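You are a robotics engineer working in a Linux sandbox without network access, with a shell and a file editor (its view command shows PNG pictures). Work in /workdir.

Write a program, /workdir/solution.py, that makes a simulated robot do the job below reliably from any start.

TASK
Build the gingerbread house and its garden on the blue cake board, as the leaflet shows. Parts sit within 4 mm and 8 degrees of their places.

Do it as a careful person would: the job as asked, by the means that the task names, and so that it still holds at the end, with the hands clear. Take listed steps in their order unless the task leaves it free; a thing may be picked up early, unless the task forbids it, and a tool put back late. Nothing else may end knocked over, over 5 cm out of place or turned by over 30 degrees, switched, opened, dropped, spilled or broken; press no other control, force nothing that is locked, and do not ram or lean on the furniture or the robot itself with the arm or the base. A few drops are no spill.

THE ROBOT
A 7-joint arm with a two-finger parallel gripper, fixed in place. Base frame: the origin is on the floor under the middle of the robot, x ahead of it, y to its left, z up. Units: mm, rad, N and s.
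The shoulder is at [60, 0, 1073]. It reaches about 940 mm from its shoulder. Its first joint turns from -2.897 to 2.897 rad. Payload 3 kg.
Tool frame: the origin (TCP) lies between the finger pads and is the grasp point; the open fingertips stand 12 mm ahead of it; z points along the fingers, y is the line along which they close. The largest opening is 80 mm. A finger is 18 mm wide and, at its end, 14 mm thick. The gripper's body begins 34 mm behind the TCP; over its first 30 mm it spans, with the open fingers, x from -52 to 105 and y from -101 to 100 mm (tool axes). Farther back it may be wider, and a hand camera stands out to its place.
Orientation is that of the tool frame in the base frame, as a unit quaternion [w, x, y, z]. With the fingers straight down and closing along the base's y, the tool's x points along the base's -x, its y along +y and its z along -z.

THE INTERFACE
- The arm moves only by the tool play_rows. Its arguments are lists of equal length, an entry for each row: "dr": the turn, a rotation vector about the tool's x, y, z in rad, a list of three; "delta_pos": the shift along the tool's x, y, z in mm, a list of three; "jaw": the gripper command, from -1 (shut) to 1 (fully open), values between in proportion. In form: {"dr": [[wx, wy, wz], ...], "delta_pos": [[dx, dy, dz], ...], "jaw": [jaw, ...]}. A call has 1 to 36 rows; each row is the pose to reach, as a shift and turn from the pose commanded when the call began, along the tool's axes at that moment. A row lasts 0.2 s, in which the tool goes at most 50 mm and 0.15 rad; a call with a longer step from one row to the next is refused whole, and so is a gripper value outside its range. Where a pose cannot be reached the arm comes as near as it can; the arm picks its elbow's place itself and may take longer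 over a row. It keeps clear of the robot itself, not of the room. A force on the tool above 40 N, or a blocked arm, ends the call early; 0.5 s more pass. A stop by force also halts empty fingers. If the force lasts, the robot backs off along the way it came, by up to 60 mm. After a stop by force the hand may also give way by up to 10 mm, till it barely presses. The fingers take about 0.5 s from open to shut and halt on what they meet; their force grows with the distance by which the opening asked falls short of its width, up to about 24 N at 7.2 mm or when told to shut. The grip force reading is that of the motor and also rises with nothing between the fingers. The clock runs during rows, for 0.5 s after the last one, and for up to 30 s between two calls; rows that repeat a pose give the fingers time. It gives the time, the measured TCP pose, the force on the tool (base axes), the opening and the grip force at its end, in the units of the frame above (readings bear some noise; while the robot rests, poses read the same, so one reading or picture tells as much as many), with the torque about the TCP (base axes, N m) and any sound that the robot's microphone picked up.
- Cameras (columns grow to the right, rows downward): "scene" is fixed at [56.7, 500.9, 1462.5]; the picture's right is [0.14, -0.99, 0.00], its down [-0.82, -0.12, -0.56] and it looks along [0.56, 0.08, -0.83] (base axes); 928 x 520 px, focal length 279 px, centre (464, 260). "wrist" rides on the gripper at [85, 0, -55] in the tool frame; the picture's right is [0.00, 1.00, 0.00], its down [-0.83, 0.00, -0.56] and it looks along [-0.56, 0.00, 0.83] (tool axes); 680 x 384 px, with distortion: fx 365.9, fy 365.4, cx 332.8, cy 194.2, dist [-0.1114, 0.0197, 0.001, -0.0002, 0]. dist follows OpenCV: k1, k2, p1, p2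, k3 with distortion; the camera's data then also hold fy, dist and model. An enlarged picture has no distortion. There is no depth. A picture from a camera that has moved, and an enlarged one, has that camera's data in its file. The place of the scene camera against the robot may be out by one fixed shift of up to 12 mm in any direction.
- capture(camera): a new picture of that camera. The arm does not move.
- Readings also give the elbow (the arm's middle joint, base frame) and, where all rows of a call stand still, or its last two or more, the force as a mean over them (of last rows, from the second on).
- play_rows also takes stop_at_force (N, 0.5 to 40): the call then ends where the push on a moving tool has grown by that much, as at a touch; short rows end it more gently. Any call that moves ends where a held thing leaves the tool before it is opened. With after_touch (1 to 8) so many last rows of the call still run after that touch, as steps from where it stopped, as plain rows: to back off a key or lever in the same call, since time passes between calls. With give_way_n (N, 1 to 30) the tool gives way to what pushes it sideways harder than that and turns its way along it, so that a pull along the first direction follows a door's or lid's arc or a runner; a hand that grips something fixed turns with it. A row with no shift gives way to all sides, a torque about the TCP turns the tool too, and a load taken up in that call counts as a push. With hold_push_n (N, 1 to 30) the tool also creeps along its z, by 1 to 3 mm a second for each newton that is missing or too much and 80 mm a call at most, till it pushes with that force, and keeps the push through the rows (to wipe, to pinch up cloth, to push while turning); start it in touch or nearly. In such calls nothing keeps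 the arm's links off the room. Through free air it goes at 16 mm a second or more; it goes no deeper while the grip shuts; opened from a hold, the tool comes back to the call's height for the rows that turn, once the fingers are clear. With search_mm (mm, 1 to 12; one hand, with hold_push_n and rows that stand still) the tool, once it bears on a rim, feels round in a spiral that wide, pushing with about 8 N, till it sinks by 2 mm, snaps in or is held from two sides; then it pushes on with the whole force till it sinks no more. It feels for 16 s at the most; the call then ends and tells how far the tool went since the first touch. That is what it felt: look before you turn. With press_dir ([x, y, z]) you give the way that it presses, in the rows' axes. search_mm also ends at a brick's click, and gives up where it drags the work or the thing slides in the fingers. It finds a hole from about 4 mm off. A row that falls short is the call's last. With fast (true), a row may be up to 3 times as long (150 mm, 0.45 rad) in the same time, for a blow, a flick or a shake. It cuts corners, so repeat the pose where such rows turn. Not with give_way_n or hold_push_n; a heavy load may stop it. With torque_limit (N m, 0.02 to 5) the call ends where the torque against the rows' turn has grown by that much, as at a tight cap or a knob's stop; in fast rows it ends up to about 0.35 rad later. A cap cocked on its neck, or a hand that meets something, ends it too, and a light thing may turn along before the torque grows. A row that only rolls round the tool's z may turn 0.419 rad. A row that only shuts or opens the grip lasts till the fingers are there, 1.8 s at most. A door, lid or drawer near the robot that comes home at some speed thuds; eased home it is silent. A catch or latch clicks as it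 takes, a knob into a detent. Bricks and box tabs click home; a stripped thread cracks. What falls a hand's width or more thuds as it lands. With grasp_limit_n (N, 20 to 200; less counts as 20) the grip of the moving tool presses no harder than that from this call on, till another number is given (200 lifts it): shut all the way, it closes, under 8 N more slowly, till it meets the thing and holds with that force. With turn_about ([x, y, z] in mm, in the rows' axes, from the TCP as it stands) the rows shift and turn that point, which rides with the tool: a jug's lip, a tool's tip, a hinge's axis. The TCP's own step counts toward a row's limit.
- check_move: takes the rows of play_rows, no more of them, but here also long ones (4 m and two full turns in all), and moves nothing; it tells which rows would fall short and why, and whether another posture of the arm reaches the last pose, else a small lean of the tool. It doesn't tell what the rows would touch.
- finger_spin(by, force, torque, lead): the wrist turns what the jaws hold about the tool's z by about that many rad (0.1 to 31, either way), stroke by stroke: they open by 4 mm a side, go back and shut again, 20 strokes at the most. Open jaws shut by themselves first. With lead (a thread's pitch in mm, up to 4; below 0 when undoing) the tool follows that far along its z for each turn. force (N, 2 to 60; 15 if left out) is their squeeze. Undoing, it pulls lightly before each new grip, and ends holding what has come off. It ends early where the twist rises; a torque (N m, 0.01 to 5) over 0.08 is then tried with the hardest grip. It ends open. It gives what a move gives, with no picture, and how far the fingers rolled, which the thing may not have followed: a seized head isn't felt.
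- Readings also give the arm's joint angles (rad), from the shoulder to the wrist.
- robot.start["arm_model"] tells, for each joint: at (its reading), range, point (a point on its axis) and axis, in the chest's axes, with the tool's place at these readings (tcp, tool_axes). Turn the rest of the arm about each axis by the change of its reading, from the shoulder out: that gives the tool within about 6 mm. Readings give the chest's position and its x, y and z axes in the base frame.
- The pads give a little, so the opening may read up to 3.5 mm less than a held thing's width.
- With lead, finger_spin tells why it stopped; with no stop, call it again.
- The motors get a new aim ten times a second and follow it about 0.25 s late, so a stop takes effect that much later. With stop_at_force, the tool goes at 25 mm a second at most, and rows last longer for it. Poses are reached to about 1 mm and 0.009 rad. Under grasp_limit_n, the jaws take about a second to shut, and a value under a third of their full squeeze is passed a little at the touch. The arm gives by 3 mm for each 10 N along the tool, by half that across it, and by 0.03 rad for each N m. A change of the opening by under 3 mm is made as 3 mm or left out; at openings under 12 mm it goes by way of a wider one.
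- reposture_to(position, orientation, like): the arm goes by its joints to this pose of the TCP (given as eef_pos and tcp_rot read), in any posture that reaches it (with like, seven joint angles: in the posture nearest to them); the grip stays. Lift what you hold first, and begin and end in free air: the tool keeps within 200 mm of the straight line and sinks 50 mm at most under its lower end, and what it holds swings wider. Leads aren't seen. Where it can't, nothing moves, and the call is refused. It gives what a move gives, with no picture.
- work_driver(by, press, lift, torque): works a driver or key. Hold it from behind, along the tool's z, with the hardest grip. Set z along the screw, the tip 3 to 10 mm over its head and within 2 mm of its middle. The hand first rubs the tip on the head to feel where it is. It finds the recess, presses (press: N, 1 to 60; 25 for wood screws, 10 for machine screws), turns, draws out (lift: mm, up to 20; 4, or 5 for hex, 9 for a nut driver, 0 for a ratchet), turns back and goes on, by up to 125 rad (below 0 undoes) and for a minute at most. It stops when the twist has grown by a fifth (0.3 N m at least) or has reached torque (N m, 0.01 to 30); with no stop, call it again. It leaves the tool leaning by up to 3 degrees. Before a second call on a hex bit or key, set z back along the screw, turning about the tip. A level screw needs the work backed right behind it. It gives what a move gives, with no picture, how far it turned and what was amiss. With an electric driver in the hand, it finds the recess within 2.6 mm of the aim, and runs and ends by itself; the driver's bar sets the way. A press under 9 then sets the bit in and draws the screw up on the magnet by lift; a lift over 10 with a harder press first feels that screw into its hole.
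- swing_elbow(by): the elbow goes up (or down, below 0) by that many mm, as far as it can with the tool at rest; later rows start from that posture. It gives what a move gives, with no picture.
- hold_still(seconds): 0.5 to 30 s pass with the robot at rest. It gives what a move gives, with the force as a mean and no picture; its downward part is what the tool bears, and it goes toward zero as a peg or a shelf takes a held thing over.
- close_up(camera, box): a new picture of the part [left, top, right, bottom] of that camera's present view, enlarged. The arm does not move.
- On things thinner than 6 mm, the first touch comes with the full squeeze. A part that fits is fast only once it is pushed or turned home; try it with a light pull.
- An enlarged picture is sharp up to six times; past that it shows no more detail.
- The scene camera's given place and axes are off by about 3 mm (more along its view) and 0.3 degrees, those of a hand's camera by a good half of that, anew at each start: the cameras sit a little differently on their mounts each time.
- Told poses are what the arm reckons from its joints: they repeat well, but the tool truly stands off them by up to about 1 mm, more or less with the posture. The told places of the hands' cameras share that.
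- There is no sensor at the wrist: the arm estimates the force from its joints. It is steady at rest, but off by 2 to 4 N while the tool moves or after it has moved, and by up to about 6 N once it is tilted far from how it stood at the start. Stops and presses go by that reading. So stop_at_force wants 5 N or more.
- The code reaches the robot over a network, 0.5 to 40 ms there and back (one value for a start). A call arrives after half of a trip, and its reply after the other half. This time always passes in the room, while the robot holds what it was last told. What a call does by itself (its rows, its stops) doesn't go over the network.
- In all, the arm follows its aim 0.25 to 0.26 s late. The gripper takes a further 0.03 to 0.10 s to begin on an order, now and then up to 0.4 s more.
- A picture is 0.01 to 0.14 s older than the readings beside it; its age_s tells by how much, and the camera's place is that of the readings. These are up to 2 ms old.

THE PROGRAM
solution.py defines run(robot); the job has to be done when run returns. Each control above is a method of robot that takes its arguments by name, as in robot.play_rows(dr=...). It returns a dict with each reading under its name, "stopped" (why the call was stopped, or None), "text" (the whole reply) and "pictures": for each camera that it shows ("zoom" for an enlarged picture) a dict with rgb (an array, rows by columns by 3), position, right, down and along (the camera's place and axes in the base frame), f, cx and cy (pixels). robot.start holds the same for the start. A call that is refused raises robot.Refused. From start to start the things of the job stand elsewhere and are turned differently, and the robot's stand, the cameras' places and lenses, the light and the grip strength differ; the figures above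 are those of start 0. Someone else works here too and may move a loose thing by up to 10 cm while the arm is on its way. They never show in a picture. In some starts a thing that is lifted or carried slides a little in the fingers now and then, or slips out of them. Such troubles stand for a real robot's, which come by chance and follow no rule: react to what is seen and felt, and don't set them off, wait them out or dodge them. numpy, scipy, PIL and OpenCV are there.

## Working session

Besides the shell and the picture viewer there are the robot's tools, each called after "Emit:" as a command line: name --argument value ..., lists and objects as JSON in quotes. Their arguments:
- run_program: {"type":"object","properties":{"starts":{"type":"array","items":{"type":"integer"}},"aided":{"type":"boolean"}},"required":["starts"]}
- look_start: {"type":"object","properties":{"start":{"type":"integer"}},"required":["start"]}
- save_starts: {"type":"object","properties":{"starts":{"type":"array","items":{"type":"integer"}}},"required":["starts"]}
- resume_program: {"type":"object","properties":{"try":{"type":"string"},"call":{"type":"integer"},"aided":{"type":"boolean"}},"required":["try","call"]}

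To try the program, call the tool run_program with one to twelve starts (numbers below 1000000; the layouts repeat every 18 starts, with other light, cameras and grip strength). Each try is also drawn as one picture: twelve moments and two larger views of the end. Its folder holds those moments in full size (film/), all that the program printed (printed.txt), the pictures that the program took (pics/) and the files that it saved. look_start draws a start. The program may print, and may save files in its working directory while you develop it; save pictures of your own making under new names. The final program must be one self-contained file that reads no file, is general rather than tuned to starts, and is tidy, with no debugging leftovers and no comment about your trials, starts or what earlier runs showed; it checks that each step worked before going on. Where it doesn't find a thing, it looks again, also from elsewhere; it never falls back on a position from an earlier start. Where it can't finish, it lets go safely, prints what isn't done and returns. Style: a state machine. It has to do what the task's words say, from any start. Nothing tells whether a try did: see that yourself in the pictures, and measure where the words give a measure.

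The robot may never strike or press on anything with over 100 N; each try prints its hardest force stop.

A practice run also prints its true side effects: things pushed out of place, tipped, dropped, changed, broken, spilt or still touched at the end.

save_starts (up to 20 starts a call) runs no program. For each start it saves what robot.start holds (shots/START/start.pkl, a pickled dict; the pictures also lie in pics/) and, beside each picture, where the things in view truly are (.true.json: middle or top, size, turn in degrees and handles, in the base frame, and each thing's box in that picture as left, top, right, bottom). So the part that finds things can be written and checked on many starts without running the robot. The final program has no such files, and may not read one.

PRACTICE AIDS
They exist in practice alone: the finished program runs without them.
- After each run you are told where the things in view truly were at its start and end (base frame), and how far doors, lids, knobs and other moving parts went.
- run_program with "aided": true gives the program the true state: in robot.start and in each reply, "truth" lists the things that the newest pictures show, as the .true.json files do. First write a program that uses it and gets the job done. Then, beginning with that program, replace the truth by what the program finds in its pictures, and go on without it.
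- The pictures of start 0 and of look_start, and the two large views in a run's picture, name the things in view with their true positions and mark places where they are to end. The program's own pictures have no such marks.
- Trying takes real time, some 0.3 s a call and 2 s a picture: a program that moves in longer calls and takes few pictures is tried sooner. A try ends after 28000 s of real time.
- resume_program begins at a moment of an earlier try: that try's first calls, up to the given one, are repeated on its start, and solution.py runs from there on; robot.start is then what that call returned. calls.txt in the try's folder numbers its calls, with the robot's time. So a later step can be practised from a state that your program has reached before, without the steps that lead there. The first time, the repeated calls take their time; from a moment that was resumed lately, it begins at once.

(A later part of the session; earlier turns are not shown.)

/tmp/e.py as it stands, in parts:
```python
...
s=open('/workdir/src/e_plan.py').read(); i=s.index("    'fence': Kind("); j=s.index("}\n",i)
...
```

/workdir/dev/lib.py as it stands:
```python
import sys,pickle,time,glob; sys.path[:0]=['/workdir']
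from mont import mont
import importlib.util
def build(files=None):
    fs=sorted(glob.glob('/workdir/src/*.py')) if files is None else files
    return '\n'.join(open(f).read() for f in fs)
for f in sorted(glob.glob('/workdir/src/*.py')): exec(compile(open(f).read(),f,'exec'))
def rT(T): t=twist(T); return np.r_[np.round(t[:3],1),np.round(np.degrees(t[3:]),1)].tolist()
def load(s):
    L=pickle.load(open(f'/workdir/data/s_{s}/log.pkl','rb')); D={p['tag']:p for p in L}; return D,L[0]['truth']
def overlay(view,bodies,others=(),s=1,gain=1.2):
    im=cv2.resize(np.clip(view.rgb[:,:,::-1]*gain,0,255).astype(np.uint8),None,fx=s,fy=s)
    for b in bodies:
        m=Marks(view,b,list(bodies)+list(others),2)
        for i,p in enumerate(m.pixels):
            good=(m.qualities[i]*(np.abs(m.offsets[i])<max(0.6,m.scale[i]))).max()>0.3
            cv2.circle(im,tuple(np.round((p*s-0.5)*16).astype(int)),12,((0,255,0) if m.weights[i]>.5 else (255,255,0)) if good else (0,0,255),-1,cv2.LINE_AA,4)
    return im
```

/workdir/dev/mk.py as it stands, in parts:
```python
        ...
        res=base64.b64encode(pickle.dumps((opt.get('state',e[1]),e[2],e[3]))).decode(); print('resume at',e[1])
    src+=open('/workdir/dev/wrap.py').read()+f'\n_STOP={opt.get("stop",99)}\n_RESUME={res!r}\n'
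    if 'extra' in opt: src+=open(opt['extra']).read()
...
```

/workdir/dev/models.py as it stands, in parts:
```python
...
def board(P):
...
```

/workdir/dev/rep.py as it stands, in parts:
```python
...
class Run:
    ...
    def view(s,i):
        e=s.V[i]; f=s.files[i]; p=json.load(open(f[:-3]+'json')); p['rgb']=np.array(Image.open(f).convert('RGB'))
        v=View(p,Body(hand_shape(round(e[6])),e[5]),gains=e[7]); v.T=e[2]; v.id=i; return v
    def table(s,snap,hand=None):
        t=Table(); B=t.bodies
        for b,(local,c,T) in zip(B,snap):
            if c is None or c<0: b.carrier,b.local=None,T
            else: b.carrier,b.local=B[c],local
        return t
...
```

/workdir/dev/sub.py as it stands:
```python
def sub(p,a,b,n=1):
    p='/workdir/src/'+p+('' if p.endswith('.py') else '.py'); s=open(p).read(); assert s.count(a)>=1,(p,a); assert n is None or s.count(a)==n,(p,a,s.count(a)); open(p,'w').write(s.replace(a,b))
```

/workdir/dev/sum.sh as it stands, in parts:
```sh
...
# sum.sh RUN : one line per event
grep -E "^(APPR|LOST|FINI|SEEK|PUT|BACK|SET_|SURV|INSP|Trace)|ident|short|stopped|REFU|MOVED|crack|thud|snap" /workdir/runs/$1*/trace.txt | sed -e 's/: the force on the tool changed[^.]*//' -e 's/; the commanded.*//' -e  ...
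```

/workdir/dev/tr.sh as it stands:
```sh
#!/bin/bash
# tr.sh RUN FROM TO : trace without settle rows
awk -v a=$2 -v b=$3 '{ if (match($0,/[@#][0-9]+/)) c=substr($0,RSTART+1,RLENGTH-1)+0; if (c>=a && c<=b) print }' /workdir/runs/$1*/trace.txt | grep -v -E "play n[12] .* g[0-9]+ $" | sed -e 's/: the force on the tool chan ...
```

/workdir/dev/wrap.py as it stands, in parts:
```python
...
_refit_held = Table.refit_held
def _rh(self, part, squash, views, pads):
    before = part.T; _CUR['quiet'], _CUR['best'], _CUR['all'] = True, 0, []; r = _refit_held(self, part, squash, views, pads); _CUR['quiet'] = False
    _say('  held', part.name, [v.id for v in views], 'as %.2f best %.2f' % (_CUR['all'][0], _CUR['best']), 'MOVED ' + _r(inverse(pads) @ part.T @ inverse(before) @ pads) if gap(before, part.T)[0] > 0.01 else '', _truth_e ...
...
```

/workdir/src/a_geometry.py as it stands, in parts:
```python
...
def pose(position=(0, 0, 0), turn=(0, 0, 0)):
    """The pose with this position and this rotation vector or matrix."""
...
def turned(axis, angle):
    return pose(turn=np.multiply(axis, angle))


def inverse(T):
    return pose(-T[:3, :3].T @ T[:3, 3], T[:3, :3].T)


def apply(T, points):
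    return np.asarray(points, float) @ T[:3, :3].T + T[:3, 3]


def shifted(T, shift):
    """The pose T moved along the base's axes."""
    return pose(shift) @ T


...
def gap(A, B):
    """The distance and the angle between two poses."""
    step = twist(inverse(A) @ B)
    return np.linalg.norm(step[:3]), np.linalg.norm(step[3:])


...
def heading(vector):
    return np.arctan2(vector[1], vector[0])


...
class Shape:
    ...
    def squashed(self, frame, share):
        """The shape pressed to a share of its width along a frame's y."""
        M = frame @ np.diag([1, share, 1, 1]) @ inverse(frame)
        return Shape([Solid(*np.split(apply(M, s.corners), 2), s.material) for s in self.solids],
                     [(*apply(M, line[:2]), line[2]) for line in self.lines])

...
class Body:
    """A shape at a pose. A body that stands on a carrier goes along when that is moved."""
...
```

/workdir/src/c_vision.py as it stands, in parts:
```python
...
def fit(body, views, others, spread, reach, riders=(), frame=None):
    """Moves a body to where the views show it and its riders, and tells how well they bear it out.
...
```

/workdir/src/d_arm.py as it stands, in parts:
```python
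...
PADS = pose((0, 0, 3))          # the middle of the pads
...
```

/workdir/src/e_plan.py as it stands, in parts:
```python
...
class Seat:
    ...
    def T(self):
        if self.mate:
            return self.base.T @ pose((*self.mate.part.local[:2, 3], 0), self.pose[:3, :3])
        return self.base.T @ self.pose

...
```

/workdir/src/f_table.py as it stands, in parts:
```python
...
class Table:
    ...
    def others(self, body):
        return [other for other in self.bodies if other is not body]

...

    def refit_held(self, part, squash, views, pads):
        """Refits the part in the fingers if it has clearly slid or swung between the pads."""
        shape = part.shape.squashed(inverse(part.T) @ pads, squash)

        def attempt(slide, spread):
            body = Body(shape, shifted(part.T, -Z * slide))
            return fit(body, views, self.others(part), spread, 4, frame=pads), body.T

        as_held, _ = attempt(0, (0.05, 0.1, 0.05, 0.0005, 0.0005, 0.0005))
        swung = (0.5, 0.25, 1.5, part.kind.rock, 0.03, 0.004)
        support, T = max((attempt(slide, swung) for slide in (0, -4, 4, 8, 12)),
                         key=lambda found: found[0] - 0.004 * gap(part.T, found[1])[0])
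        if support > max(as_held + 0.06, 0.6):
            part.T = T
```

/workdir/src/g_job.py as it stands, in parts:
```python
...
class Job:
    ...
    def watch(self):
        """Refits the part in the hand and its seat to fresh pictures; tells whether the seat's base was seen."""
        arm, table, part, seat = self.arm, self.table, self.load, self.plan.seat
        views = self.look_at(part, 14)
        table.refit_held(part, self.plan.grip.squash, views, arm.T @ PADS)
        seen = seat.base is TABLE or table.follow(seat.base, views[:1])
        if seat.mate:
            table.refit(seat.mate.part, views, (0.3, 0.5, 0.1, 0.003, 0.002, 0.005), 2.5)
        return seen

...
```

View /workdir/m.png

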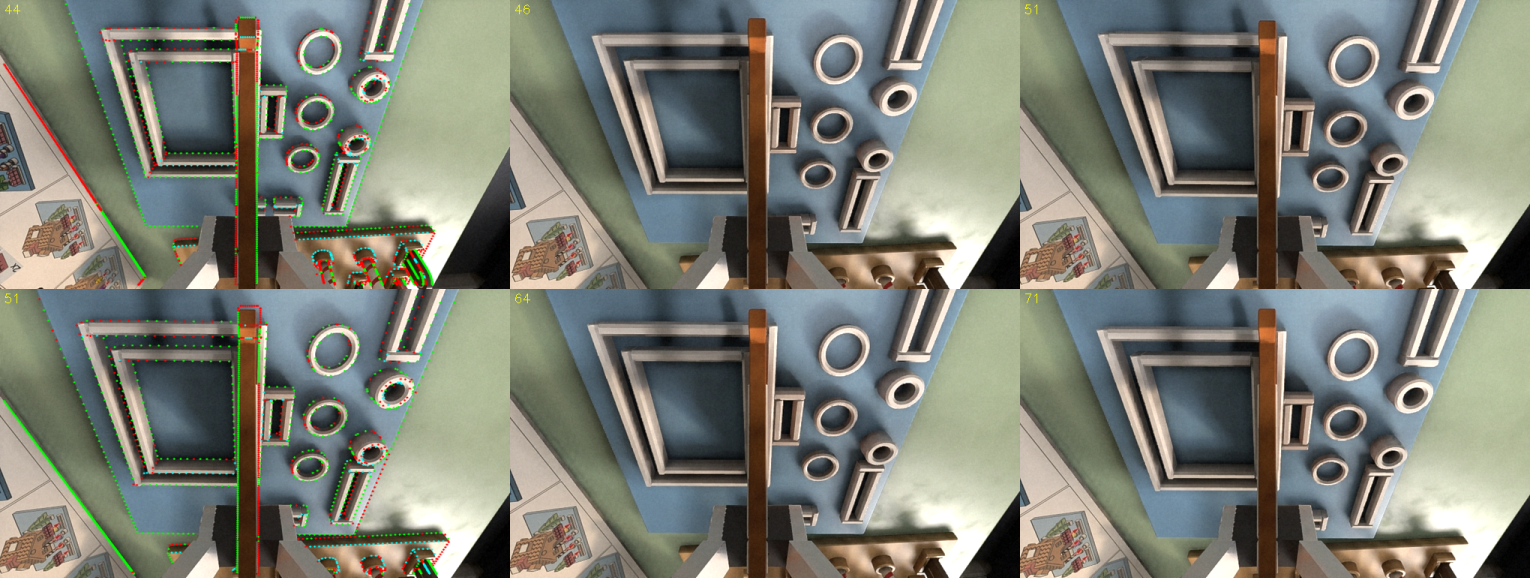

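```bash
cd /workdir; cat > dev/t9.py <<'E'
from rep import *
r=Run(sys.argv[1]); name=sys.argv[2]
for i in sorted(r.V):
    e=r.V[i]
    if not int(sys.argv[3])<=i<=int(sys.argv[4]) or not e[10]: continue
    nxt=[x for x in r.L[r.L.index(e) if 0 else [id(y) for y in r.L].index(id(e)):] if x[0]=='fit'][0]
    t=r.table(nxt[9]); p=[b for b,s in zip(t.bodies,nxt[9]) if s[1]==-1]
    if not p: continue
    p=p[0]; tr=min(e[10],key=lambda x:np.linalg.norm(x['centre']-p.centre)); tb=[x for x in e[10] if 'board' in x['name']]
    if not tb: continue
    B=pose((*tb[0]['centre'][:2],754),t.board.T[:3,:3])
    print(i,e[8][:6],'true',apply(inverse(B),tr['centre']).round(1),'tilt',tr['tilt'],'yaw %.1f'%(tr['yaw']-tb[0]['yaw']),'model',apply(inverse(t.board.T),p.centre).round(1),rT(inverse(t.board.T)@p.T@turned(Z,-heading((inverse(t.board.T)@p.T)[:3,0])))[3:5],'tcp',rT(inverse(B)@e[5])[:3],'hand tilt',np.degrees((inverse(B)@e[5])[:2,2]).round(1))
E
./py t9.py 042_start218 gable 44 156 | sed -e 's/  */ /g'; ./py t9.py 042_start218 gable 215 258 | sed -e 's/  */ /g'
```

```text
44 carry true [-1.1 -3. 89. ] tilt 0 yaw 0.0 model [-0.4 -2.2 89.2] [0.1, -0.6] tcp [-1.2, -3.4, 125.1] hand tilt [0.5 0.1]
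46 insert true [-1.1 -3. 68. ] tilt 0 yaw 0.0 model [-0.1 -2.2 67.4] [0.1, -0.6] tcp [-0.9, -3.2, 103.6] hand tilt [0.5 0.1]
51 insert true [-1.8 -2.4 63. ] tilt 2 yaw 1.0 model [-0.1 -1.6 62.6] [0.2, 0.2] tcp [-0.2, -2.3, 98.7] hand tilt [-0.3 0.2]
58 back_o true [-1.8 2.6 90. ] tilt 1 yaw 1.0 model [ 0. 3.4 90.1] [-0.0, 0.1] tcp [-0.3, 2.3, 125.8] hand tilt [-0.2 0. ]
60 insert true [-1. 2. 68.] tilt 1 yaw 1.0 model [-0.2 2.6 68.2] [-0.0, 0.1] tcp [-0.1, 2.0, 104.2] hand tilt [-0.2 -0. ]
64 insert true [-1.2 -1.6 63. ] tilt 2 yaw 1.0 model [ 0.9 -0.9 62.5] [0.0, 0.5] tcp [0.8, -1.7, 98.6] hand tilt [-0.6 0. ]
66 back_o true [-1.9 -2.4 90. ] tilt 1 yaw 1.0 model [ 0.3 -1.9 90.1] [-0.1, 0.0] tcp [-0.1, -2.7, 125.9] hand tilt [-0.2 -0.1]
68 insert true [-1.8 -2.4 68. ] tilt 1 yaw 1.0 model [-0.3 -1.5 67.9] [-0.1, 0.0] tcp [-0.3, -2.3, 104.0] hand tilt [-0.2 -0.1]
71 insert true [ 1. -2. 61.] tilt 1 yaw 1.0 model [ 2.3 -1.4 60.4] [-0.1, -0.2] tcp [1.8, -2.0, 96.6] hand tilt [ 0.1 -0.1]
73 back_o true [ 0.3 -2.8 90. ] tilt 1 yaw 0.0 model [ 1.4 -1.7 90.4] [0.2, -0.3] tcp [1.0, -2.8, 126.2] hand tilt [0.2 0.2]
75 insert true [-0.4 -2.2 68. ] tilt 1 yaw 0.0 model [ 1.6 -1.5 68.3] [0.2, -0.3] tcp [1.3, -2.5, 104.5] hand tilt [0.2 0.2]
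78 insert true [-3.3 -2.6 63. ] tilt 2 yaw 1.0 model [-1.5 -1.5 62.1] [0.2, 0.3] tcp [-1.5, -2.5, 98.2] hand tilt [-0.5 0.3]
80 back_o true [-3.3 -2.6 91. ] tilt 2 yaw 0.0 model [-1.3 -1.9 90.7] [0.1, -0.2] tcp [-2.0, -3.1, 126.4] hand tilt [0.1 0.2]
82 insert true [-3.2 -2.6 68. ] tilt 2 yaw 0.0 model [-1.7 -1.5 68. ] [0.1, -0.2] tcp [-1.9, -2.4, 104.0] hand tilt [0.1 0.2]
86 insert true [-1.9 -2.4 62. ] tilt 2 yaw 1.0 model [ 0.6 -1.7 61.9] [-0.2, 0.2] tcp [0.5, -2.4, 98.1] hand tilt [-0.4 -0.2]
94 back_o true [-1.8 2.6 91. ] tilt 1 yaw 0.0 model [ 0. 3.5 90.5] [-0.1, -0.2] tcp [-0.4, 2.7, 126.2] hand tilt [ 0.1 -0.1]
96 insert true [-1.8 2.6 68. ] tilt 1 yaw 0.0 model [-0.4 3.6 67.8] [-0.1, -0.2] tcp [-0.6, 2.6, 103.6] hand tilt [ 0.1 -0.1]
99 insert true [-1.8 -2.4 61. ] tilt 3 yaw 1.0 model [ 0.1 -1. 61. ] [-0.1, 0.7] tcp [0.5, -1.8, 96.9] hand tilt [-0.8 -0. ]
101 back_o true [-2.7 -1.8 90. ] tilt 3 yaw 1.0 model [-0.1 -1. 90.2] [0.2, 0.1] tcp [-0.5, -2.1, 125.8] hand tilt [-0.2 0.3]
103 insert true [-2.6 -1.8 68. ] tilt 3 yaw 1.0 model [-0.2 -0.6 68. ] [0.2, 0.1] tcp [-0.3, -1.7, 103.6] hand tilt [-0.2 0.3]
106 insert true [-0.4 -2.2 61. ] tilt 4 yaw 1.0 model [ 1.1 -1.4 60.9] [0.0, 2.8] tcp [3.2, -2.1, 96.4] hand tilt [-0.5 0. ]
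108 back_o true [-0.5 -2.2 90. ] tilt 3 yaw 1.0 model [ 0.5 -1.8 90. ] [0.1, 2.2] tcp [2.0, -2.8, 125.4] hand tilt [0.1 0. ]
110 insert true [-0.4 -2.2 68. ] tilt 3 yaw 1.0 model [ 0.1 -2. 68.3] [0.1, 2.2] tcp [1.7, -2.5, 103.6] hand tilt [0.1 0. ]
115 insert true [-3.4 -1.2 63. ] tilt 2 yaw 0.0 model [-1.9 -1.1 63.1] [-0.0, 0.1] tcp [-1.5, -1.8, 98.5] hand tilt [ 2.2 -0.1]
117 back_o true [-4. -2. 90.] tilt 2 yaw 1.0 model [-2. -1. 89.9] [-0.1, -0.0] tcp [-2.0, -2.1, 125.0] hand tilt [ 2.4 -0.1]
119 insert true [-4.8 -1.4 68. ] tilt 2 yaw 1.0 model [-2.7 -1. 67.6] [0.0, 0.0] tcp [-2.8, -1.6, 103.1] hand tilt [ 2.3 -0. ]
125 insert true [-1.1 -3. 61. ] tilt 3 yaw 0.0 model [ 1.7 -2.3 61. ] [0.0, -0.0] tcp [1.9, -3.1, 96.6] hand tilt [ 2.3 -0. ]
131 back_o true [-3.2 2.4 92. ] tilt 3 yaw 0.0 model [-0.4 3. 90.3] [-0.1, -0.3] tcp [-0.6, 2.6, 126.5] hand tilt [ 2.6 -0.1]
133 insert true [-2.6 3.2 70. ] tilt 3 yaw 1.0 model [-0.5 3.5 68.7] [0.0, -0.3] tcp [-0.4, 2.7, 104.9] hand tilt [ 2.6 -0. ]
139 insert true [-3.4 -1.2 61. ] tilt 4 yaw 1.0 model [-0.5 -0.1 59.8] [-0.1, 0.2] tcp [-0.1, -0.7, 96.0] hand tilt [ 2.1 -0.1]
141 back_o true [-3.4 -1.2 91. ] tilt 4 yaw 1.0 model [-0.9 -0.4 90.4] [-0.1, 0.2] tcp [-0.5, -1.3, 126.3] hand tilt [ 2.1 -0.1]
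143 insert true [-3.4 -1.2 69. ] tilt 4 yaw 1.0 model [-0.7 -0.2 67.5] [-0.1, 0.2] tcp [-0.4, -0.9, 103.8] hand tilt [ 2.1 -0.1]
146 insert true [-2. -1. 60.] tilt 4 yaw 1.0 model [ 1.3 -0.2 59.1] [-0.1, 0.1] tcp [1.8, -0.7, 95.5] hand tilt [ 2.3 -0.2]
148 back_o true [-2.8 -0.4 91. ] tilt 4 yaw 1.0 model [ 0.7 -0.1 90.3] [-0.1, 0.1] tcp [0.8, -0.9, 126.3] hand tilt [ 2.3 -0.1]
150 insert true [-2.8 -0.4 69. ] tilt 4 yaw 1.0 model [-1.3 -0.4 71.8] [-0.1, 2.7] tcp [0.8, -1.0, 103.9] hand tilt [ 2.4 -0.1]
155 insert true [-2.4 -3.2 63. ] tilt 2 yaw 0.0 model [-0.9 -2.3 65.6] [0.1, 0.1] tcp [-0.2, -3.2, 97.7] hand tilt [5. 0.]
217 carry true [-0.6 82. 90. ] tilt 0 yaw 1.0 model [-0.1 83.5 89.7] [-0.2, -0.5] tcp [-0.4, 82.4, 125.7] hand tilt [-0.3 -0.2]
219 insert true [-1.4 82.6 68. ] tilt 0 yaw 1.0 model [-0.9 83.2 67.9] [-0.2, -0.5] tcp [-0.8, 82.3, 103.9] hand tilt [-0.3 -0.2]
225 insert true [ 0.2 81.4 53. ] tilt 0 yaw 0.0 model [ 0.7 82.7 52.3] [-0.1, -0.2] tcp [0.7, 81.6, 88.6] hand tilt [-0.6 -0.1]
252 carry true [-0.8 -4.4 89. ] tilt 0 yaw 0.0 model [-0.1 -2.8 90.8] [0.2, -0.3] tcp [-1.8, -4.5, 125.2] hand tilt [23.5 0.1]
254 insert true [-0.8 -4.4 67. ] tilt 0 yaw 0.0 model [-0.5 -3.1 68.8] [0.2, 0.1] tcp [-1.6, -4.3, 103.1] hand tilt [23.5 0.1]
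258 insert true [-0.4 -2.2 52. ] tilt 0 yaw 0.0 model [ 0.4 -1.6 54.1] [-0.0, 0.3] tcp [-0.5, -2.6, 88.2] hand tilt [23.3 -0. ]
```

```bash
cd /workdir; cat > dev/t10.py <<'E'
from rep import *
import os; exec(os.environ.get("PRE",""))
r=Run(sys.argv[1]); grip=None
for e in r.L:
    if e[0]=='state' and e[3]['plan']: grip=e[3]['plan']['grip']
    if e[0]!='view' or not int(sys.argv[2])<=e[1]<=int(sys.argv[3]) or not e[10] or e[3]>400: continue
    i=e[1]; t=r.table(e[9]); p=[b for b,s in zip(t.bodies,e[9]) if s[1]==-1]
    if not p: continue
    p=p[0]; V=[r.view(i)]+([r.view(i+1)] if i+1 in r.V and r.V[i+1][3]>400 else []); H=V[0].hand.T; pads=H@PADS; tr=min(e[10],key=lambda x:np.linalg.norm(x['centre']-p.centre))
    shape=p.shape.squashed(inverse(p.T)@pads,grip['squash'])
    def att(sl,sp):
        b=Body(shape,shifted(p.T,-Z*sl)); return fit(b,V,t.others(p),sp,4,frame=pads),b.T
    a,_=att(0,(0.05,0.1,0.05,0.0005,0.0005,0.0005)); s,B=max((att(sl,(0.5,0.25,1.5,p.kind.rock,0.03,0.004)) for sl in (0,-4,4)),key=lambda f:f[0]-0.004*gap(p.T,f[1])[0])
    d=lambda T:'%s t%.1f'%((pads[:3,:3].T@(apply(T,p.shape.centre)-tr['centre'])).round(1),np.degrees(np.arccos(min(1,T[2,2]))))
    print(i,e[8][:6],'tilt',tr['tilt'],'%.2f %.2f'%(a,s),d(p.T),'->',d(B),rT(inverse(pads)@B@inverse(p.T)@pads))
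E
./py t10.py 042_start218 44 104 | sed -e 's/  */ /g'
```

```text
44 carry tilt 0 0.55 0.97 [-0.1 0.3 -1.1] t0.3 -> [ 0.3 1. -0.5] t0.6 [0.2, 0.6, 0.6, -0.0, 0.3, 0.3]
46 insert tilt 0 0.97 0.98 [0.6 0.8 0. ] t0.6 -> [ 0.2 1. -0. ] t0.2 [-0.2, 0.2, -0.1, 0.0, -0.5, -0.1]
51 insert tilt 2 0.94 0.97 [ 1.7 0.4 -0.1] t0.3 -> [ 0.6 0.3 -0.2] t1.5 [-0.3, -0.1, -0.1, 0.1, -1.3, -0.3]
58 back_o tilt 1 0.95 0.97 [ 1.6 0.9 -0.3] t0.1 -> [ 0.9 1.1 -0.3] t0.9 [-0.2, 0.2, -0.0, 0.0, -0.8, -0.1]
60 insert tilt 1 0.97 0.97 [ 1. 0.6 -0.7] t0.1 -> [ 0.8 0.5 -0.6] t0.4 [-0.1, -0.1, 0.1, 0.1, -0.3, -0.2]
64 insert tilt 2 0.93 0.97 [ 1.8 0.7 -0.1] t0.5 -> [ 0.5 0.7 -0.3] t2.2 [-0.4, -0.0, -0.2, 0.0, -1.6, -0.1]
66 back_o tilt 1 0.96 0.98 [ 1.8 1. -0.4] t0.1 -> [ 0.9 1. -0.3] t1.2 [-0.2, 0.0, 0.1, 0.1, -1.2, -0.2]
68 insert tilt 1 0.96 0.98 [ 1.6 0.6 -0.5] t0.1 -> [ 1. 0.7 -0.7] t0.7 [-0.3, 0.1, -0.2, 0.0, -0.7, -0.1]
71 insert tilt 1 0.94 0.97 [ 1.1 0.7 -0.1] t0.2 -> [ 0.1 0.7 -0.3] t0.9 [-0.3, -0.0, -0.2, 0.1, -1.1, -0.2]
73 back_o tilt 1 0.96 0.98 [ 1. 0.6 -0.7] t0.3 -> [ 0.4 0.7 -0.6] t0.6 [-0.2, 0.2, 0.1, 0.1, -0.8, -0.1]
75 insert tilt 1 0.96 0.98 [ 2. 0.8 -1. ] t0.3 -> [ 1.2 0.9 -1.2] t0.6 [-0.3, 0.0, -0.3, 0.0, -0.8, -0.1]
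78 insert tilt 2 0.94 0.97 [1.6 0.5 0.3] t0.4 -> [0.7 0.6 0.2] t1.5 [-0.3, 0.2, -0.1, 0.0, -1.1, -0.0]
80 back_o tilt 2 0.93 0.98 [1.5 1. 0.1] t0.2 -> [ 0.2 1. -0. ] t1.5 [-0.4, 0.0, -0.1, 0.1, -1.7, -0.1]
82 insert tilt 2 0.95 0.98 [ 1.6 0.3 -0.5] t0.2 -> [ 0.7 0.4 -0.7] t0.9 [-0.3, 0.1, -0.2, 0.0, -1.1, -0.1]
86 insert tilt 2 0.93 0.98 [ 2.3 0.8 -0.6] t0.4 -> [ 0.8 0.8 -1.1] t2.0 [-0.5, 0.0, -0.5, 0.0, -1.7, -0.1]
94 back_o tilt 1 0.95 0.96 [1.7 0.6 0. ] t0.2 -> [0.9 0.6 0.1] t0.8 [-0.2, 0.1, 0.0, 0.0, -1.0, -0.1]
96 insert tilt 1 0.96 0.97 [ 1.5 0.7 -0.4] t0.2 -> [ 0.8 0.8 -0.3] t0.7 [-0.2, 0.1, 0.0, 0.0, -0.9, -0.1]
99 insert tilt 3 0.94 0.97 [ 2. 0.1 -0.7] t0.7 -> [ 0.7 0.2 -0.8] t2.3 [-0.3, 0.1, -0.1, 0.0, -1.6, -0.1]
101 back_o tilt 3 0.92 0.97 [ 2.2 0.8 -0.6] t0.3 -> [ 0.6 0.9 -1. ] t2.0 [-0.5, 0.1, -0.4, 0.0, -1.8, -0.0]
103 insert tilt 3 0.93 0.98 [ 2.4 0.4 -0.4] t0.3 -> [ 1.1 0.5 -0.4] t1.8 [-0.3, 0.1, -0.0, 0.1, -1.7, -0.2]
```

```bash
cd /workdir; cat > dev/t11.py <<'E'
import glob,re,collections
c=collections.Counter(); n=collections.Counter(); L=[]
for f in sorted(glob.glob('/workdir/runs/04[2]*/trace.txt')+glob.glob('/workdir/runs/03[78]*/trace.txt')):
    for l in open(f):
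        m=re.match(r'\s+held (.*?) \[(\d+).*as ([\d.]+) best ([\d.]+)',l)
        if m:
            a,b=float(m[3]),float(m[4]); n[m[1]]+=1
            if 0.8*(1-b)<b-a<=0.06 and 'MOVED' not in l and '042_start218' not in f: c[m[1]]+=1; L.append((f.split('/')[3],m[2],m[1]))
print(c,n); print(L[:40])
E
./py t11.py
```

```text
Counter({'gable': 14, 'pale tree': 6, 'roof': 4, 'chimney': 2, 'wall': 1}) Counter({'candy stick': 414, 'pale tree': 352, 'wall': 279, 'gable': 243, 'roof': 219, 'fence': 170, 'dark tree': 162, 'orange gumdrop': 132, 'chimney': 94, 'purple gumdrop': 87, 'yellow gumdrop': 81, 'door': 75})
[('037_start120', '76', 'gable'), ('037_start120', '78', 'gable'), ('037_start123', '43', 'gable'), ('037_start123', '47', 'gable'), ('037_start123', '77', 'gable'), ('037_start123', '79', 'gable'), ('037_start124', '615', 'roof'), ('038_start130', '50', 'gable'), ('038_start131', '318', 'chimney'), ('038_start131', '431', 'pale tree'), ('038_start132', '77', 'gable'), ('038_start133', '320', 'chimney'), ('038_start135', '467', 'pale tree'), ('038_start137', '42', 'gable'), ('038_start137', '491', 'pale tree'), ('038_start138', '155', 'wall'), ('038_start138', '430', 'pale tree'), ('038_start139', '79', 'gable'), ('038_start140', '473', 'pale tree'), ('042_start202', '72', 'gable'), ('042_start214', '46', 'gable'), ('042_start214', '319', 'roof'), ('042_start214', '470', 'pale tree'), ('042_start215', '44', 'gable'), ('042_start217', '41', 'gable'), ('042_start217', '268', 'roof'), ('042_start217', '270', 'roof')]
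```

```bash
cd /workdir; for x in "037_start120 76" "037_start123 43" "037_start123 77" "038_start130 50" "038_start131 318" "038_start131 431" "038_start132 77" "038_start135 467" "038_start137 42" "038_start138 155" "038_start139 79" "042_start202 72" "042_start214 46" "042_start214 319" "042_start214 470" "042_start215 44" "042_start217 268"; do set -- $x; echo -n "$1 "; ./py t10.py $1 $2 $2 | sed -e 's/  */ /g'; done
```

```text
037_start120 037_start123 037_start123 038_start130 038_start131 038_start131 038_start132 038_start135 038_start137 038_start138 038_start139 042_start202 72 carry tilt 0 0.94 0.97 [-0.8 -0.1 -0.2] t0.2 -> [-0.8 -0.2 -0.1] t0.4 [0.2, -0.1, 0.1, -0.0, -0.3, 0.0]
042_start214 46 insert tilt 0 0.96 0.98 [ 1. -0.3 -1.4] t0.1 -> [ 2. -0.3 -0.8] t1.2 [0.4, 0.0, 0.6, -0.0, 1.0, 0.1]
042_start214 319 insert tilt 38 0.92 0.95 [ 0.9 0.3 -1.3] t37.9 -> [-0.1 0. -0.9] t37.3 [-0.9, -0.3, 0.3, -0.1, -0.6, 0.1]
042_start214 470 carry tilt 1 0.90 0.94 [ 0.4 -0.2 -0.6] t0.4 -> [-0.5 0.2 -0.6] t0.3 [-1.0, 0.4, 0.0, -0.0, 0.4, -0.1]
042_start215 44 insert tilt 0 0.95 0.97 [-0.1 -0.1 -0.7] t0.1 -> [ 0.2 0.2 -0.6] t0.4 [0.1, 0.3, 0.1, -0.0, 0.3, 0.2]
042_start217 268 carry tilt 38 0.92 0.97 [ 0.9 -0.5 -0.5] t37.7 -> [ 0.6 0.3 -0.8] t37.8 [-0.4, 0.7, -0.3, -0.3, 0.1, 0.2]Traceback (most recent call last):
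  File "/workdir/dev/t10.py", line 9, in <module>
    p=p[0]; V=[r.view(i)]+([r.view(i+1)] if i+1 in r.V and r.V[i+1][3]>400 else []); H=V[0].hand.T; pads=H@PADS; tr=min(e[10],key=lambda x:np.linalg.norm(x['centre']-p.centre))
               ~~~~~~^^^
  File "/workdir/dev/rep.py", line 11, in view
    e=s.V[i]; f=s.files[i]; p=json.load(open(f[:-3]+'json')); p['rgb']=np.array(Image.open(f).convert('RGB'))
                ~~~~~~~^^^
KeyError: 76
Traceback (most recent call last):
  File "/workdir/dev/t10.py", line 9, in <module>
    p=p[0]; V=[r.view(i)]+([r.view(i+1)] if i+1 in r.V and r.V[i+1][3]>400 else []); H=V[0].hand.T; pads=H@PADS; tr=min(e[10],key=lambda x:np.linalg.norm(x['centre']-p.centre))
               ~~~~~~^^^
  File "/workdir/dev/rep.py", line 11, in view
    e=s.V[i]; f=s.files[i]; p=json.load(open(f[:-3]+'json')); p['rgb']=np.array(Image.open(f).convert('RGB'))
                ~~~~~~~^^^
KeyError: 43
Traceback (most recent call last):
  File "/workdir/dev/t10.py", line 9, in <module>
    p=p[0]; V=[r.view(i)]+([r.view(i+1)] if i+1 in r.V and r.V[i+1][3]>400 else []); H=V[0].hand.T; pads=H@PADS; tr=min(e[10],key=lambda x:np.linalg.norm(x['centre']-p.centre))
               ~~~~~~^^^
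  File "/workdir/dev/rep.py", line 11, in view
    e=s.V[i]; f=s.files[i]; p=json.load(open(f[:-3]+'json')); p['rgb']=np.array(Image.open(f).convert('RGB'))
                ~~~~~~~^^^
KeyError: 77
Traceback (most recent call last):
  File "/workdir/dev/t10.py", line 9, in <module>
    p=p[0]; V=[r.view(i)]+([r.view(i+1)] if i+1 in r.V and r.V[i+1][3]>400 else []); H=V[0].hand.T; pads=H@PADS; tr=min(e[10],key=lambda x:np.linalg.norm(x['centre']-p.centre))
               ~~~~~~^^^
  File "/workdir/dev/rep.py", line 11, in view
    e=s.V[i]; f=s.files[i]; p=json.load(open(f[:-3]+'json')); p['rgb']=np.array(Image.open(f).convert('RGB'))
                ~~~~~~~^^^
KeyError: 50
Traceback (most recent call last):
  File "/workdir/dev/t10.py", line 9, in <module>
    p=p[0]; V=[r.view(i)]+([r.view(i+1)] if i+1 in r.V and r.V[i+1][3]>400 else []); H=V[0].hand.T; pads=H@PADS; tr=min(e[10],key=lambda x:np.linalg.norm(x['centre']-p.centre))
               ~~~~~~^^^
  File "/workdir/dev/rep.py", line 11, in view
    e=s.V[i]; f=s.files[i]; p=json.load(open(f[:-3]+'json')); p['rgb']=np.array(Image.open(f).convert('RGB'))
                ~~~~~~~^^^
KeyError: 318
Traceback (most recent call last):
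  File "/workdir/dev/t10.py", line 9, in <module>
    p=p[0]; V=[r.view(i)]+([r.view(i+1)] if i+1 in r.V and r.V[i+1][3]>400 else []); H=V[0].hand.T; pads=H@PADS; tr=min(e[10],key=lambda x:np.linalg.norm(x['centre']-p.centre))
               ~~~~~~^^^
  File "/workdir/dev/rep.py", line 11, in view
    e=s.V[i]; f=s.files[i]; p=json.load(open(f[:-3]+'json')); p['rgb']=np.array(Image.open(f).convert('RGB'))
                ~~~~~~~^^^
KeyError: 431
Traceback (most recent call last):
  File "/workdir/dev/t10.py", line 9, in <module>
    p=p[0]; V=[r.view(i)]+([r.view(i+1)] if i+1 in r.V and r.V[i+1][3]>400 else []); H=V[0].hand.T; pads=H@PADS; tr=min(e[10],key=lambda x:np.linalg.norm(x['centre']-p.centre))
               ~~~~~~^^^
  File "/workdir/dev/rep.py", line 11, in view
    e=s.V[i]; f=s.files[i]; p=json.load(open(f[:-3]+'json')); p['rgb']=np.array(Image.open(f).convert('RGB'))
                ~~~~~~~^^^
KeyError: 77
Traceback (most recent call last):
  File "/workdir/dev/t10.py", line 9, in <module>
    p=p[0]; V=[r.view(i)]+([r.view(i+1)] if i+1 in r.V and r.V[i+1][3]>400 else []); H=V[0].hand.T; pads=H@PADS; tr=min(e[10],key=lambda x:np.linalg.norm(x['centre']-p.centre))
               ~~~~~~^^^
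  File "/workdir/dev/rep.py", line 11, in view
    e=s.V[i]; f=s.files[i]; p=json.load(open(f[:-3]+'json')); p['rgb']=np.array(Image.open(f).convert('RGB'))
                ~~~~~~~^^^
KeyError: 467
Traceback (most recent call last):
  File "/workdir/dev/t10.py", line 9, in <module>
    p=p[0]; V=[r.view(i)]+([r.view(i+1)] if i+1 in r.V and r.V[i+1][3]>400 else []); H=V[0].hand.T; pads=H@PADS; tr=min(e[10],key=lambda x:np.linalg.norm(x['centre']-p.centre))
               ~~~~~~^^^
  File "/workdir/dev/rep.py", line 11, in view
    e=s.V[i]; f=s.files[i]; p=json.load(open(f[:-3]+'json')); p['rgb']=np.array(Image.open(f).convert('RGB'))
                ~~~~~~~^^^
KeyError: 42
Traceback (most recent call last):
  File "/workdir/dev/t10.py", line 9, in <module>
    p=p[0]; V=[r.view(i)]+([r.view(i+1)] if i+1 in r.V and r.V[i+1][3]>400 else []); H=V[0].hand.T; pads=H@PADS; tr=min(e[10],key=lambda x:np.linalg.norm(x['centre']-p.centre))
               ~~~~~~^^^
  File "/workdir/dev/rep.py", line 11, in view
    e=s.V[i]; f=s.files[i]; p=json.load(open(f[:-3]+'json')); p['rgb']=np.array(Image.open(f).convert('RGB'))
                ~~~~~~~^^^
KeyError: 155
Traceback (most recent call last):
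  File "/workdir/dev/t10.py", line 9, in <module>
    p=p[0]; V=[r.view(i)]+([r.view(i+1)] if i+1 in r.V and r.V[i+1][3]>400 else []); H=V[0].hand.T; pads=H@PADS; tr=min(e[10],key=lambda x:np.linalg.norm(x['centre']-p.centre))
               ~~~~~~^^^
  File "/workdir/dev/rep.py", line 11, in view
    e=s.V[i]; f=s.files[i]; p=json.load(open(f[:-3]+'json')); p['rgb']=np.array(Image.open(f).convert('RGB'))
                ~~~~~~~^^^
KeyError: 79
```

```bash
cd /workdir; cat > dev/t3.py <<'E'
from sub import sub
sub('f_table','''    def refit_held(self, part, squash, views, pads):
        """Refits the part in the fingers if it has clearly slid or swung between the pads."""
''','''    def refit_held(self, part, squash, views, pads, caught):
        """Refits the part in the fingers if it has clearly slid or swung between the pads.

        Once it has caught on something, a small gain is believed too, if the fit is clean."""
''')
sub('f_table','''        if support > max(as_held + 0.06, 0.6):
''','''        if support > 0.6 and support - as_held > min(0.06, 0.6 * (1 - support) if caught else 1):
''')
sub('g_job','views, arm.T @ PADS)','views, arm.T @ PADS, self.attempts > 0)')
s=open('/workdir/dev/wrap.py').read().replace('squash, views, pads)','squash, views, pads, caught)'); open('/workdir/dev/wrap.py','w').write(s)
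E
./py t3.py; dev/tr.sh 042_start215 1056 1160 | grep -v -E "^   #.*g[0-9]+ $" | cut -c1-135 | head -50; grep -n "40 N\|above 40" runs/042_start215/trace.txt | head -3
```

```text
BACK_OFF @1056 t1505 real3476 
  held candy stick [1058,1059] as 0.78 best 0.78   err[1.3,0.4,4.6] -15 t4
  fit rack [1058] 0.54 [0.1 -0.3 0.1|0 0 0]
INSERT @1059 t1508 real3484 
   #1060 play n6 d[-9.9,0.4,20.3] f[-1.3,-1.0,1.3] w11.3 g17 stopped in row 6
  held candy stick [1061,1062] as 0.75 best 0.78   err[0.8,-0.2,4.7] -15 t4
  fit rack [1061] 0.62 [0.8 -0.2 0.3|0 0 0.1]
   #1068 play n13 d[-8.9,0.3,16.3] f[0.3,-1.2,2.6] w11.3 g17 stopped in row 7: the force on the tool passed its limit at 40 N (the read
  held candy stick [1069,1070] as 0.61 best 0.85 MOVED [-0.2 0 -1.5|-0.1 -2.7 0]  err[1.8,-0.2,0.1] -15 t7
  fit rack [1069] 0.56 [0.1 0.8 0.1|0 0 0]
BACK_OFF @1070 t1517 real3517 
PUT_BACK @1071 t1519 real3522 
SET_DOWN @1071 t1519 real3522 
   #1072 play n10 d[-18.7,0.5,34.5] f[-1.1,-1.9,2.7] w11.3 g17 stopped in row 6
SEEK @1074 t1525 real3534 
  fit rack [1077,1080,1084] 0.37 [-3.8 -0.1 0.4|0 0 0]
  locate rack [1077,1080,1084] True 0.74 [185.6 461.7 750.0|0 0 -49.7] 
  ident candy stick [1077,1080,1084] True [01,02,02,0.78] at[236.3 402.8 747.3|78.7 51.2 51.5]  err[-0.1,-0.5,1.5] 0 t90
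EXAMINE @1084 t1542 real3576 
  ident candy stick [1088,1092] True [0.92,0.92,0.93,0.93] at[236.5 403.2 746.4|78.7 51.3 51.6]  err[0.1,0,0.5] 0 t90
CHOOSE @1092 t1566 real3616 
APPROACH @1093 t1566 real3628 candy stick grip [0.5 1.1 45.7|-23.5 -15.7 -110.6] open 26/26 try 1
  fit rack [1097,1098] 0.76 [0.4 0.6 0.9|0.1 -0.1 -0.1]
  fit candy stick [1097,1098] 0.87 [-0.3 -0.6 0|0.1 0 0] err[0.6,0.1,1.0] 0 t0
GRASP @1098 t1580 real3640 
  fit candy stick [1100,1101] 0.80 [-0.3 -0.2 0|0 0 0] err[0.2,0.2,1.1] 0 t0
LIFT @1106 t1590 real3656 
CARRY @1108 t1593 real3664 
  held candy stick [1111] as 0.74 best 0.75   err[0.2,-0.3,0.4] 1 t0
  fit board [1111] 0.83 [0.4 0 0.7|0 0 -0.2] err[0,0.1,1.3] -1 t0
INSERT @1111 t1600 real3682 
  held candy stick [1113,1114] as 0.63 best 0.68   err[0.1,0.4,0.4] 1 t0
  fit board [1113] 0.80 [0.4 -0.3 0.3|0 0 0.3] err[0.2,-0.4,0.9] -0 t0
  held candy stick [1117,1118] as 0.60 best 0.66   err[0.3,0.5,1.0] 1 t1
  fit board [1117] 0.77 [-0.5 0.1 0.6|0 0 0.1] err[-0.2,0,1.3] -0 t0
RELEASE @1118 t1608 real3709 candy stick off [-0.8 0.1 0.3|-0.3 0.1 0.1]
CHECK @1120 t1613 real3725 candy stick off [0 0 0|0 0 0]
  fit board [1123,1124,1127,1128] 0.79 [0.1 0.3 0.3|0 0.1 -0.3] err[0.1,0.2,0.9] -1 t0
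  ident candy stick [1123,1124,1127,1128] True [0.67,0.68,0.68,0.68] [-0.2 0.4 0.4|0.1 0 -26.4]  err[0,0.4,0.6] -26 t0
CHOOSE @1128 t1621 real3743 
APPROACH @1129 t1621 real3780 candy stick grip [0 13.0 47.8|-41.9 41.9 82.7] open 26/26 try 0
  fit candy stick [1134,1135] 0.72 [0.2 0.1 0.6|0.8 0.1 -0.1] err[0.8,-0.1,0.3] 0 t90
GRASP @1135 t1648 real3796 
  fit candy stick [1137,1138] 0.16 [0.4 0.3 0|-0.1 0 0]
SEEK @1138 t1649 real3800 
  ident candy stick [1141,1144,1148] True [01,03,07,0.68] at[332.4 344.5 748.9|54.7 -91.5 -88.1]  err[-0.2,-0.3,1.9] -0 t90
EXAMINE @1148 t1667 real3839 
  ident candy stick [1152,1156] True [0.92,0.91,0.92,0.93] at[332.1 344.8 747.8|54.2 -90.9 -88.7]  err[-0.5,0.1,1.2] -0 t90
CHOOSE @1156 t1685 real3872 
APPROACH @1157 t1685 real3910 candy stick grip [0 11.3 48.0|-33.9 -33.9 -85.3] open 26/26 try 0
1194:   #1068 play n13 d[-8.9, 0.3, 16.3] f[0.3, -1.2, 2.6] w11.3 g17 stopped in row 7: the force on the tool passed its limit at 40 N (the readings are from af
```

```bash
cd /workdir; dev/tr.sh 042_start220 540 1030 | grep -E "^(APPR|LOST|SEEK|RELE|BACK|PUT)|ident|stopped|MOVED|short" | cut -c1-140 | sed -e 's/ real[0-9]*//' -e 's/orange gumdrop/or/' | uniq -w 20 | head -60
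```

```text
RELEASE @565 t927 or off [0.3 -0.8 3.6|0.1 0.2 -0.1]
  ident or [571,572,576,577] True [0.78,0.78] [-1.7 0.9 2.1|12.2 6.6 56.2] 
SEEK @577 t942 
   short row 2,3,4 (row 2: the arm would meet the robot's body; short by 6.0 mm and 052 rad; another posture of the arm reaches the last pos
   short row 2 (row 2: the arm would meet the robot's body; short by 69.0 mm and 0.454 rad; another posture of the arm reaches the last pose
   short row 2,3,4 (row 2: the arm would meet the robot's body; short by 25.0 mm and 0.192 rad; another posture of the arm reaches the last 
   short row 2 (row 2: the arm would meet the robot's body; short by 135.0 mm and 0.611 rad; another posture of the arm reaches the last pos
   short row 2,3,4 (row 2: the arm would meet the robot's body; short by 39.0 mm and 0.262 rad; another posture of the arm reaches the last 
   short row 2,3 (row 2: the arm would meet the robot's body; short by 81.0 mm and 0.297 rad; another posture of the arm reaches the last po
   short row 2,3,4,5 (row 2: the arm would meet the robot's body; short by 28.0 mm and 0.436 rad; another posture of the arm reaches the las
   short row 3 (row 3: the arm would meet the robot's body; short by 81.0 mm and 0.89 rad; another posture of the arm reaches the last pose)
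   short row 2,3,4,5 (row 2: the arm would meet the robot's body; short by 54.0 mm and 0.593 rad; another posture of the arm reaches the las
   short row 2,3 (row 2: the arm would meet the robot's body; short by 69.0 mm and 0.489 rad; another posture of the arm reaches the last po
   short row 2,3,4,5 (row 2: the arm would meet the robot's body; short by 64.0 mm and 0.524 rad; another posture of the arm reaches the las
   short row 2,3 (row 2: the arm would meet the robot's body; short by 101.0 mm and 0.489 rad; another posture of the arm reaches the last p
  ident or [590] True [0.97,0.91,0.67,0.97] [-2.5 1.6 0.3|16.1 5.8 39.4] 
   short row 2,3,4,5 (row 2: the arm would meet the robot's body; short by 27.0 mm and 0.367 rad; another posture of the arm reaches the las
   short row 2,3 (row 2: the arm would meet the robot's body; short by 50.0 mm and 0.436 rad; another posture of the arm reaches the last po
   short row 2,3,4,5 (row 2: the arm would meet the robot's body; short by 52.0 mm and 0.541 rad; another posture of the arm reaches the las
   short row 2,3 (row 2: the arm would meet the robot's body; short by 71.0 mm and 0.454 rad; another posture of the arm reaches the last po
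   short row 2,3,4,5 (row 2: the arm would meet the robot's body; short by 61.0 mm and 0.506 rad; another posture of the arm reaches the las
   short row 2,3 (row 2: the arm would meet the robot's body; short by 88.0 mm and 0.419 rad; another posture of the arm reaches the last po
  ident or [613] True [0.8,0.72,0.79,0.8] [-3.1 0.9 0.1|12.8 5.8 48.6] 
APPROACH @614 t954 yellow gumdrop grip [-0.8 -0.8 20.8|8.6 -20.9 44.4] open 34/34 try 1
RELEASE @649 t1005 yellow gumdrop off [-0.2 0.3 2.3|0 0.3 -0.1]
  ident yellow gumdrop [655,656,659,660] True [0.85,0.85] [0.7 0.2 0|0.7 1.8 131.9] 
APPROACH @661 t1019 purple gumdrop grip [0 -1.1 20.8|17.3 -17.3 88.8] open 34/34 try 1
  held purple gumdrop [680,681] as 0.34 best 0.65 MOVED [-0.3 -0.1 -0.9|0 1.0 0] 
   #687 play n7 d[3.7,0,8.8] f[0.6,-1.5,0.4] w17.2 g10 stopped in row 7
BACK_OFF @689 t1060 
RELEASE @699 t1070 purple gumdrop off [-0.4 0 1.6|0.2 0.1 0.2]
  ident purple gumdrop [705,706,710,711] True [0.81,0.81] [-0.3 0.8 0.1|1.1 2.6 130.3] 
APPROACH @713 t1084 or grip [0 1.4 24.1|8.1 -8.1 89.7] open 34/34 try 0
  held or [732,733] as 0.67 best 0.88 MOVED [0 -0.8 -1.0|0.1 -0.9 0] 
RELEASE @740 t1136 or off [-0.2 -0.2 2.0|0.1 -0.2 0.2]
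  ident or [746,747,751,752] True [0.94,0.94] [3.2 -3.0 -0.9|0.6 0.1 24.5] 
SEEK @752 t1150 
  ident or [755,759,764] True [0.97,0.97,0.97,0.98] [2.8 -3.5 -0.3|0.8 -0.5 -65.1] 
  ident or [769,774] True [0.94,0.94,0.94,0.94] [2.4 -3.4 0.9|0.2 0.7 152.3] 
APPROACH @775 t1186 or grip [-0.4 1.0 20.8|-13.0 -19.4 -66.6] open 34/34 try 3
  held or [794,795] as 0.34 best 0.61 MOVED [-1.3 0 -0.7|0 -0.1 0] 
BACK_OFF @802 t1226 
RELEASE @813 t1237 or off [-0.4 0 4.5|0.1 -0.1 -0.4]
  ident or [819,820,823,824] True [0.76,0.76] [-0.1 2.1 2.7|11.0 0.4 3.9] 
SEEK @824 t1252 
  ident or [828,831,835] True [0.89,0.88,0.88,0.9] [-2.0 0.9 2.1|10.8 5.7 56.3] 
  ident or [839,843] True [0.66,0.67,0.59,0.67] [-2.2 0.3 3.1|11.2 7.7 69.1] 
APPROACH @845 t1288 or grip [1.1 1.1 20.6|-11.8 28.4 43.9] open 34/34 try 0
RELEASE @876 t1347 or off [0.1 0 2.5|0 -0.2 -0.5]
  ident or [881,882,885,886] True [0.94,0.94] [2.4 2.2 0.1|0.2 -0.4 -122.8] 
SEEK @886 t1358 
  ident or [889,892,896] True [0.98,0.97,0.97,0.98] [2.1 2.0 0.1|0.2 -0.2 -88.0] 
  ident or [900,904] True [0.88,0.88,0.87,0.89] [2.4 2.2 0|0.1 -1.3 -167.1] 
APPROACH @905 t1390 or grip [0.4 1.0 20.8|-21.6 -14.4 -110.9] open 34/34 try 5
RELEASE @932 t1439 or off [0.8 0.9 3.4|-0.1 0 0.4]
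  ident or [937,938,941,942] True [0.77,0.77] [-0.5 -1.6 2.8|3.5 18.2 157.3] 
SEEK @942 t1451 
  ident or [945,948,952] True [0.86,0.85,0.82,0.87] [-2.3 -0.9 2.6|8.3 15.3 122.0] 
  ident or [956,960] True [0.68,0.63,0.64,0.72] [-0.4 -2.7 2.2|3.1 22.9 162.9] 
APPROACH @962 t1488 or grip [-0.2 -0.6 20.9|7.1 -10.6 67.2] open 34/34 try 0
```

```bash
cd /workdir; dev/tr.sh 042_start220 536 566 | cut -c1-130; dev/tr.sh 042_start220 713 741 | cut -c1-130 | grep -v "^   #.*g0"
```

```text
APPROACH @536 t880 real2011 orange gumdrop grip [0.8 -0.8 20.8|25.8 -10.7 133.0] open 34/34 try 1
   #537 play n3 d[0,0,0] f[-0.1,-1.8,-0.9] w33.0 g0 
   #539 play n20 d[4.7,117.1,92.7] f[1.3,-1.1,-1.5] w33.0 g0 
   #540 swin n0 d[0] f[1.3,-1.4,-0.9] w33.0 g0 
  fit orange gumdrop [541,542] 0.90 [0.3 0.3 -0.7|-0.4 0.2 -0.1]
  fit orange gumdrop [541,542] 0.90 [0.3 -0.2 -0.1|0 0 -0.1]
GRASP @542 t900 real2021 
   #543 play n3 d[17.7,-0.6,43.4] f[0.4,-1.8,-1.2] w33.0 g0 
  fit orange gumdrop [544,545] 0.86 [-0.5 0.5 0|0 0 0]
  fit orange gumdrop [541,542,544,545] 0.89 [1.2 -1.2 0.8|-1.3 -0.9 -0.7]
  fit orange gumdrop [541,542,544,545] 0.89 [-0.1 0.2 0.7|0 0 -0.1]
   #547 play n8 d[8.7,0,21.6] f[0.6,-1.5,0.3] w33.0 g0 
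   #550 play n3 d[0,0,0] f[0.6,-0.6,-0.6] w22.0 g0 
   #551 play n3 d[0,0,0] f[0.7,-0.5,-0.6] w17.0 g11 
LIFT @551 t909 real2032 
   #552 play n6 d[-6.0,0.1,-14.8] f[0.6,-0.4,-1.2] w17.0 g11 
   #553 play n5 d[-9.4,0.1,-23.2] f[1.3,-0.8,-2.9] w17.0 g11 
CARRY @553 t912 real2038 
   #555 play n18 d[-156.7,53.0,62.9] f[1.2,-0.2,-1.8] w16.9 g10 
   #556 play n17 d[-123.5,45.1,30.2] f[0.8,-0.8,-1.8] w17.0 g11 
   #557 swin n0 d[0] f[0.7,-1.6,-1.1] w17.0 g11 
  held orange gumdrop [558,559] as 0.47 best 0.51  
  fit board [558] 0.87 [0.5 -0.6 1.0|0 0 0] err[0.1,-1.9,1.6] 0 t0
INSERT @559 t921 real2055 
   #560 play n6 d[8.1,0,20.0] f[0.7,-0.2,-0.3] w17.0 g10 
  held orange gumdrop [561,562] as 0.51 best 0.54  
  fit board [561] 0.83 [-0.2 0.3 1.1|0 0.1 0] err[0.2,-1.6,1.8] 0 t0
   #563 play n7 d[3.7,0,9.2] f[-2.7,-4.7,4.3] w17.2 g11 
  held orange gumdrop [564,565] as 0.21 best 0.32  
  fit board [564] 0.81 [0.1 -0.5 0.8|0 0 0] err[-0.1,-2.0,1.5] 0 t0
RELEASE @565 t927 real2066 orange gumdrop off [0.3 -0.8 3.6|0.1 0.2 -0.1]
   #566 play n3 d[0,0,0] f[0.1,-1.7,-1.0] w33.1 g0 
APPROACH @713 t1084 real2420 orange gumdrop grip [0 1.4 24.1|8.1 -8.1 89.7] open 34/34 try 0
  fit board [718,719] 0.79 [-0.3 -0.8 0.6|0 0 0] err[-0.2,-1.6,1.3] 0 t0
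  fit orange gumdrop [718,719] 0.84 [1.2 1.3 0|0 0 -0.1]
GRASP @719 t1112 real2435 
  fit orange gumdrop [721,722] 0.72 [-0.3 1.3 0.1|-0.1 0 0]
   #726 play n3 d[0,0,0] f[0.3,0,0] w17.3 g11 
LIFT @726 t1119 real2448 
   #727 play n6 d[-2.9,0,-15.7] f[1.7,-0.6,-1.6] w17.3 g12 
   #728 play n5 d[-10.2,0,-22.8] f[0.9,-1.4,-2.3] w17.3 g12 
CARRY @728 t1122 real2455 
   #730 play n27 d[-52.3,-280.8,38.8] f[0.1,-1.0,-0.4] w17.3 g11 
   #731 swin n0 d[0] f[0.4,-1.0,-1.1] w17.3 g11 
  held orange gumdrop [732,733] as 0.67 best 0.88 MOVED [0 -0.8 -1.0|0.1 -0.9 0] 
INSERT @733 t1130 real2472 
   #734 play n6 d[4.1,0,22.3] f[2.1,0.1,-0.8] w17.3 g11 
  held orange gumdrop [735,736] as 0.89 best 0.89  
   #738 play n9 d[2.2,0,12.7] f[2.3,0,0] w17.3 g11 
  held orange gumdrop [739,740] as 0.80 best 0.80  
RELEASE @740 t1136 real2489 orange gumdrop off [-0.2 -0.2 2.0|0.1 -0.2 0.2]
```

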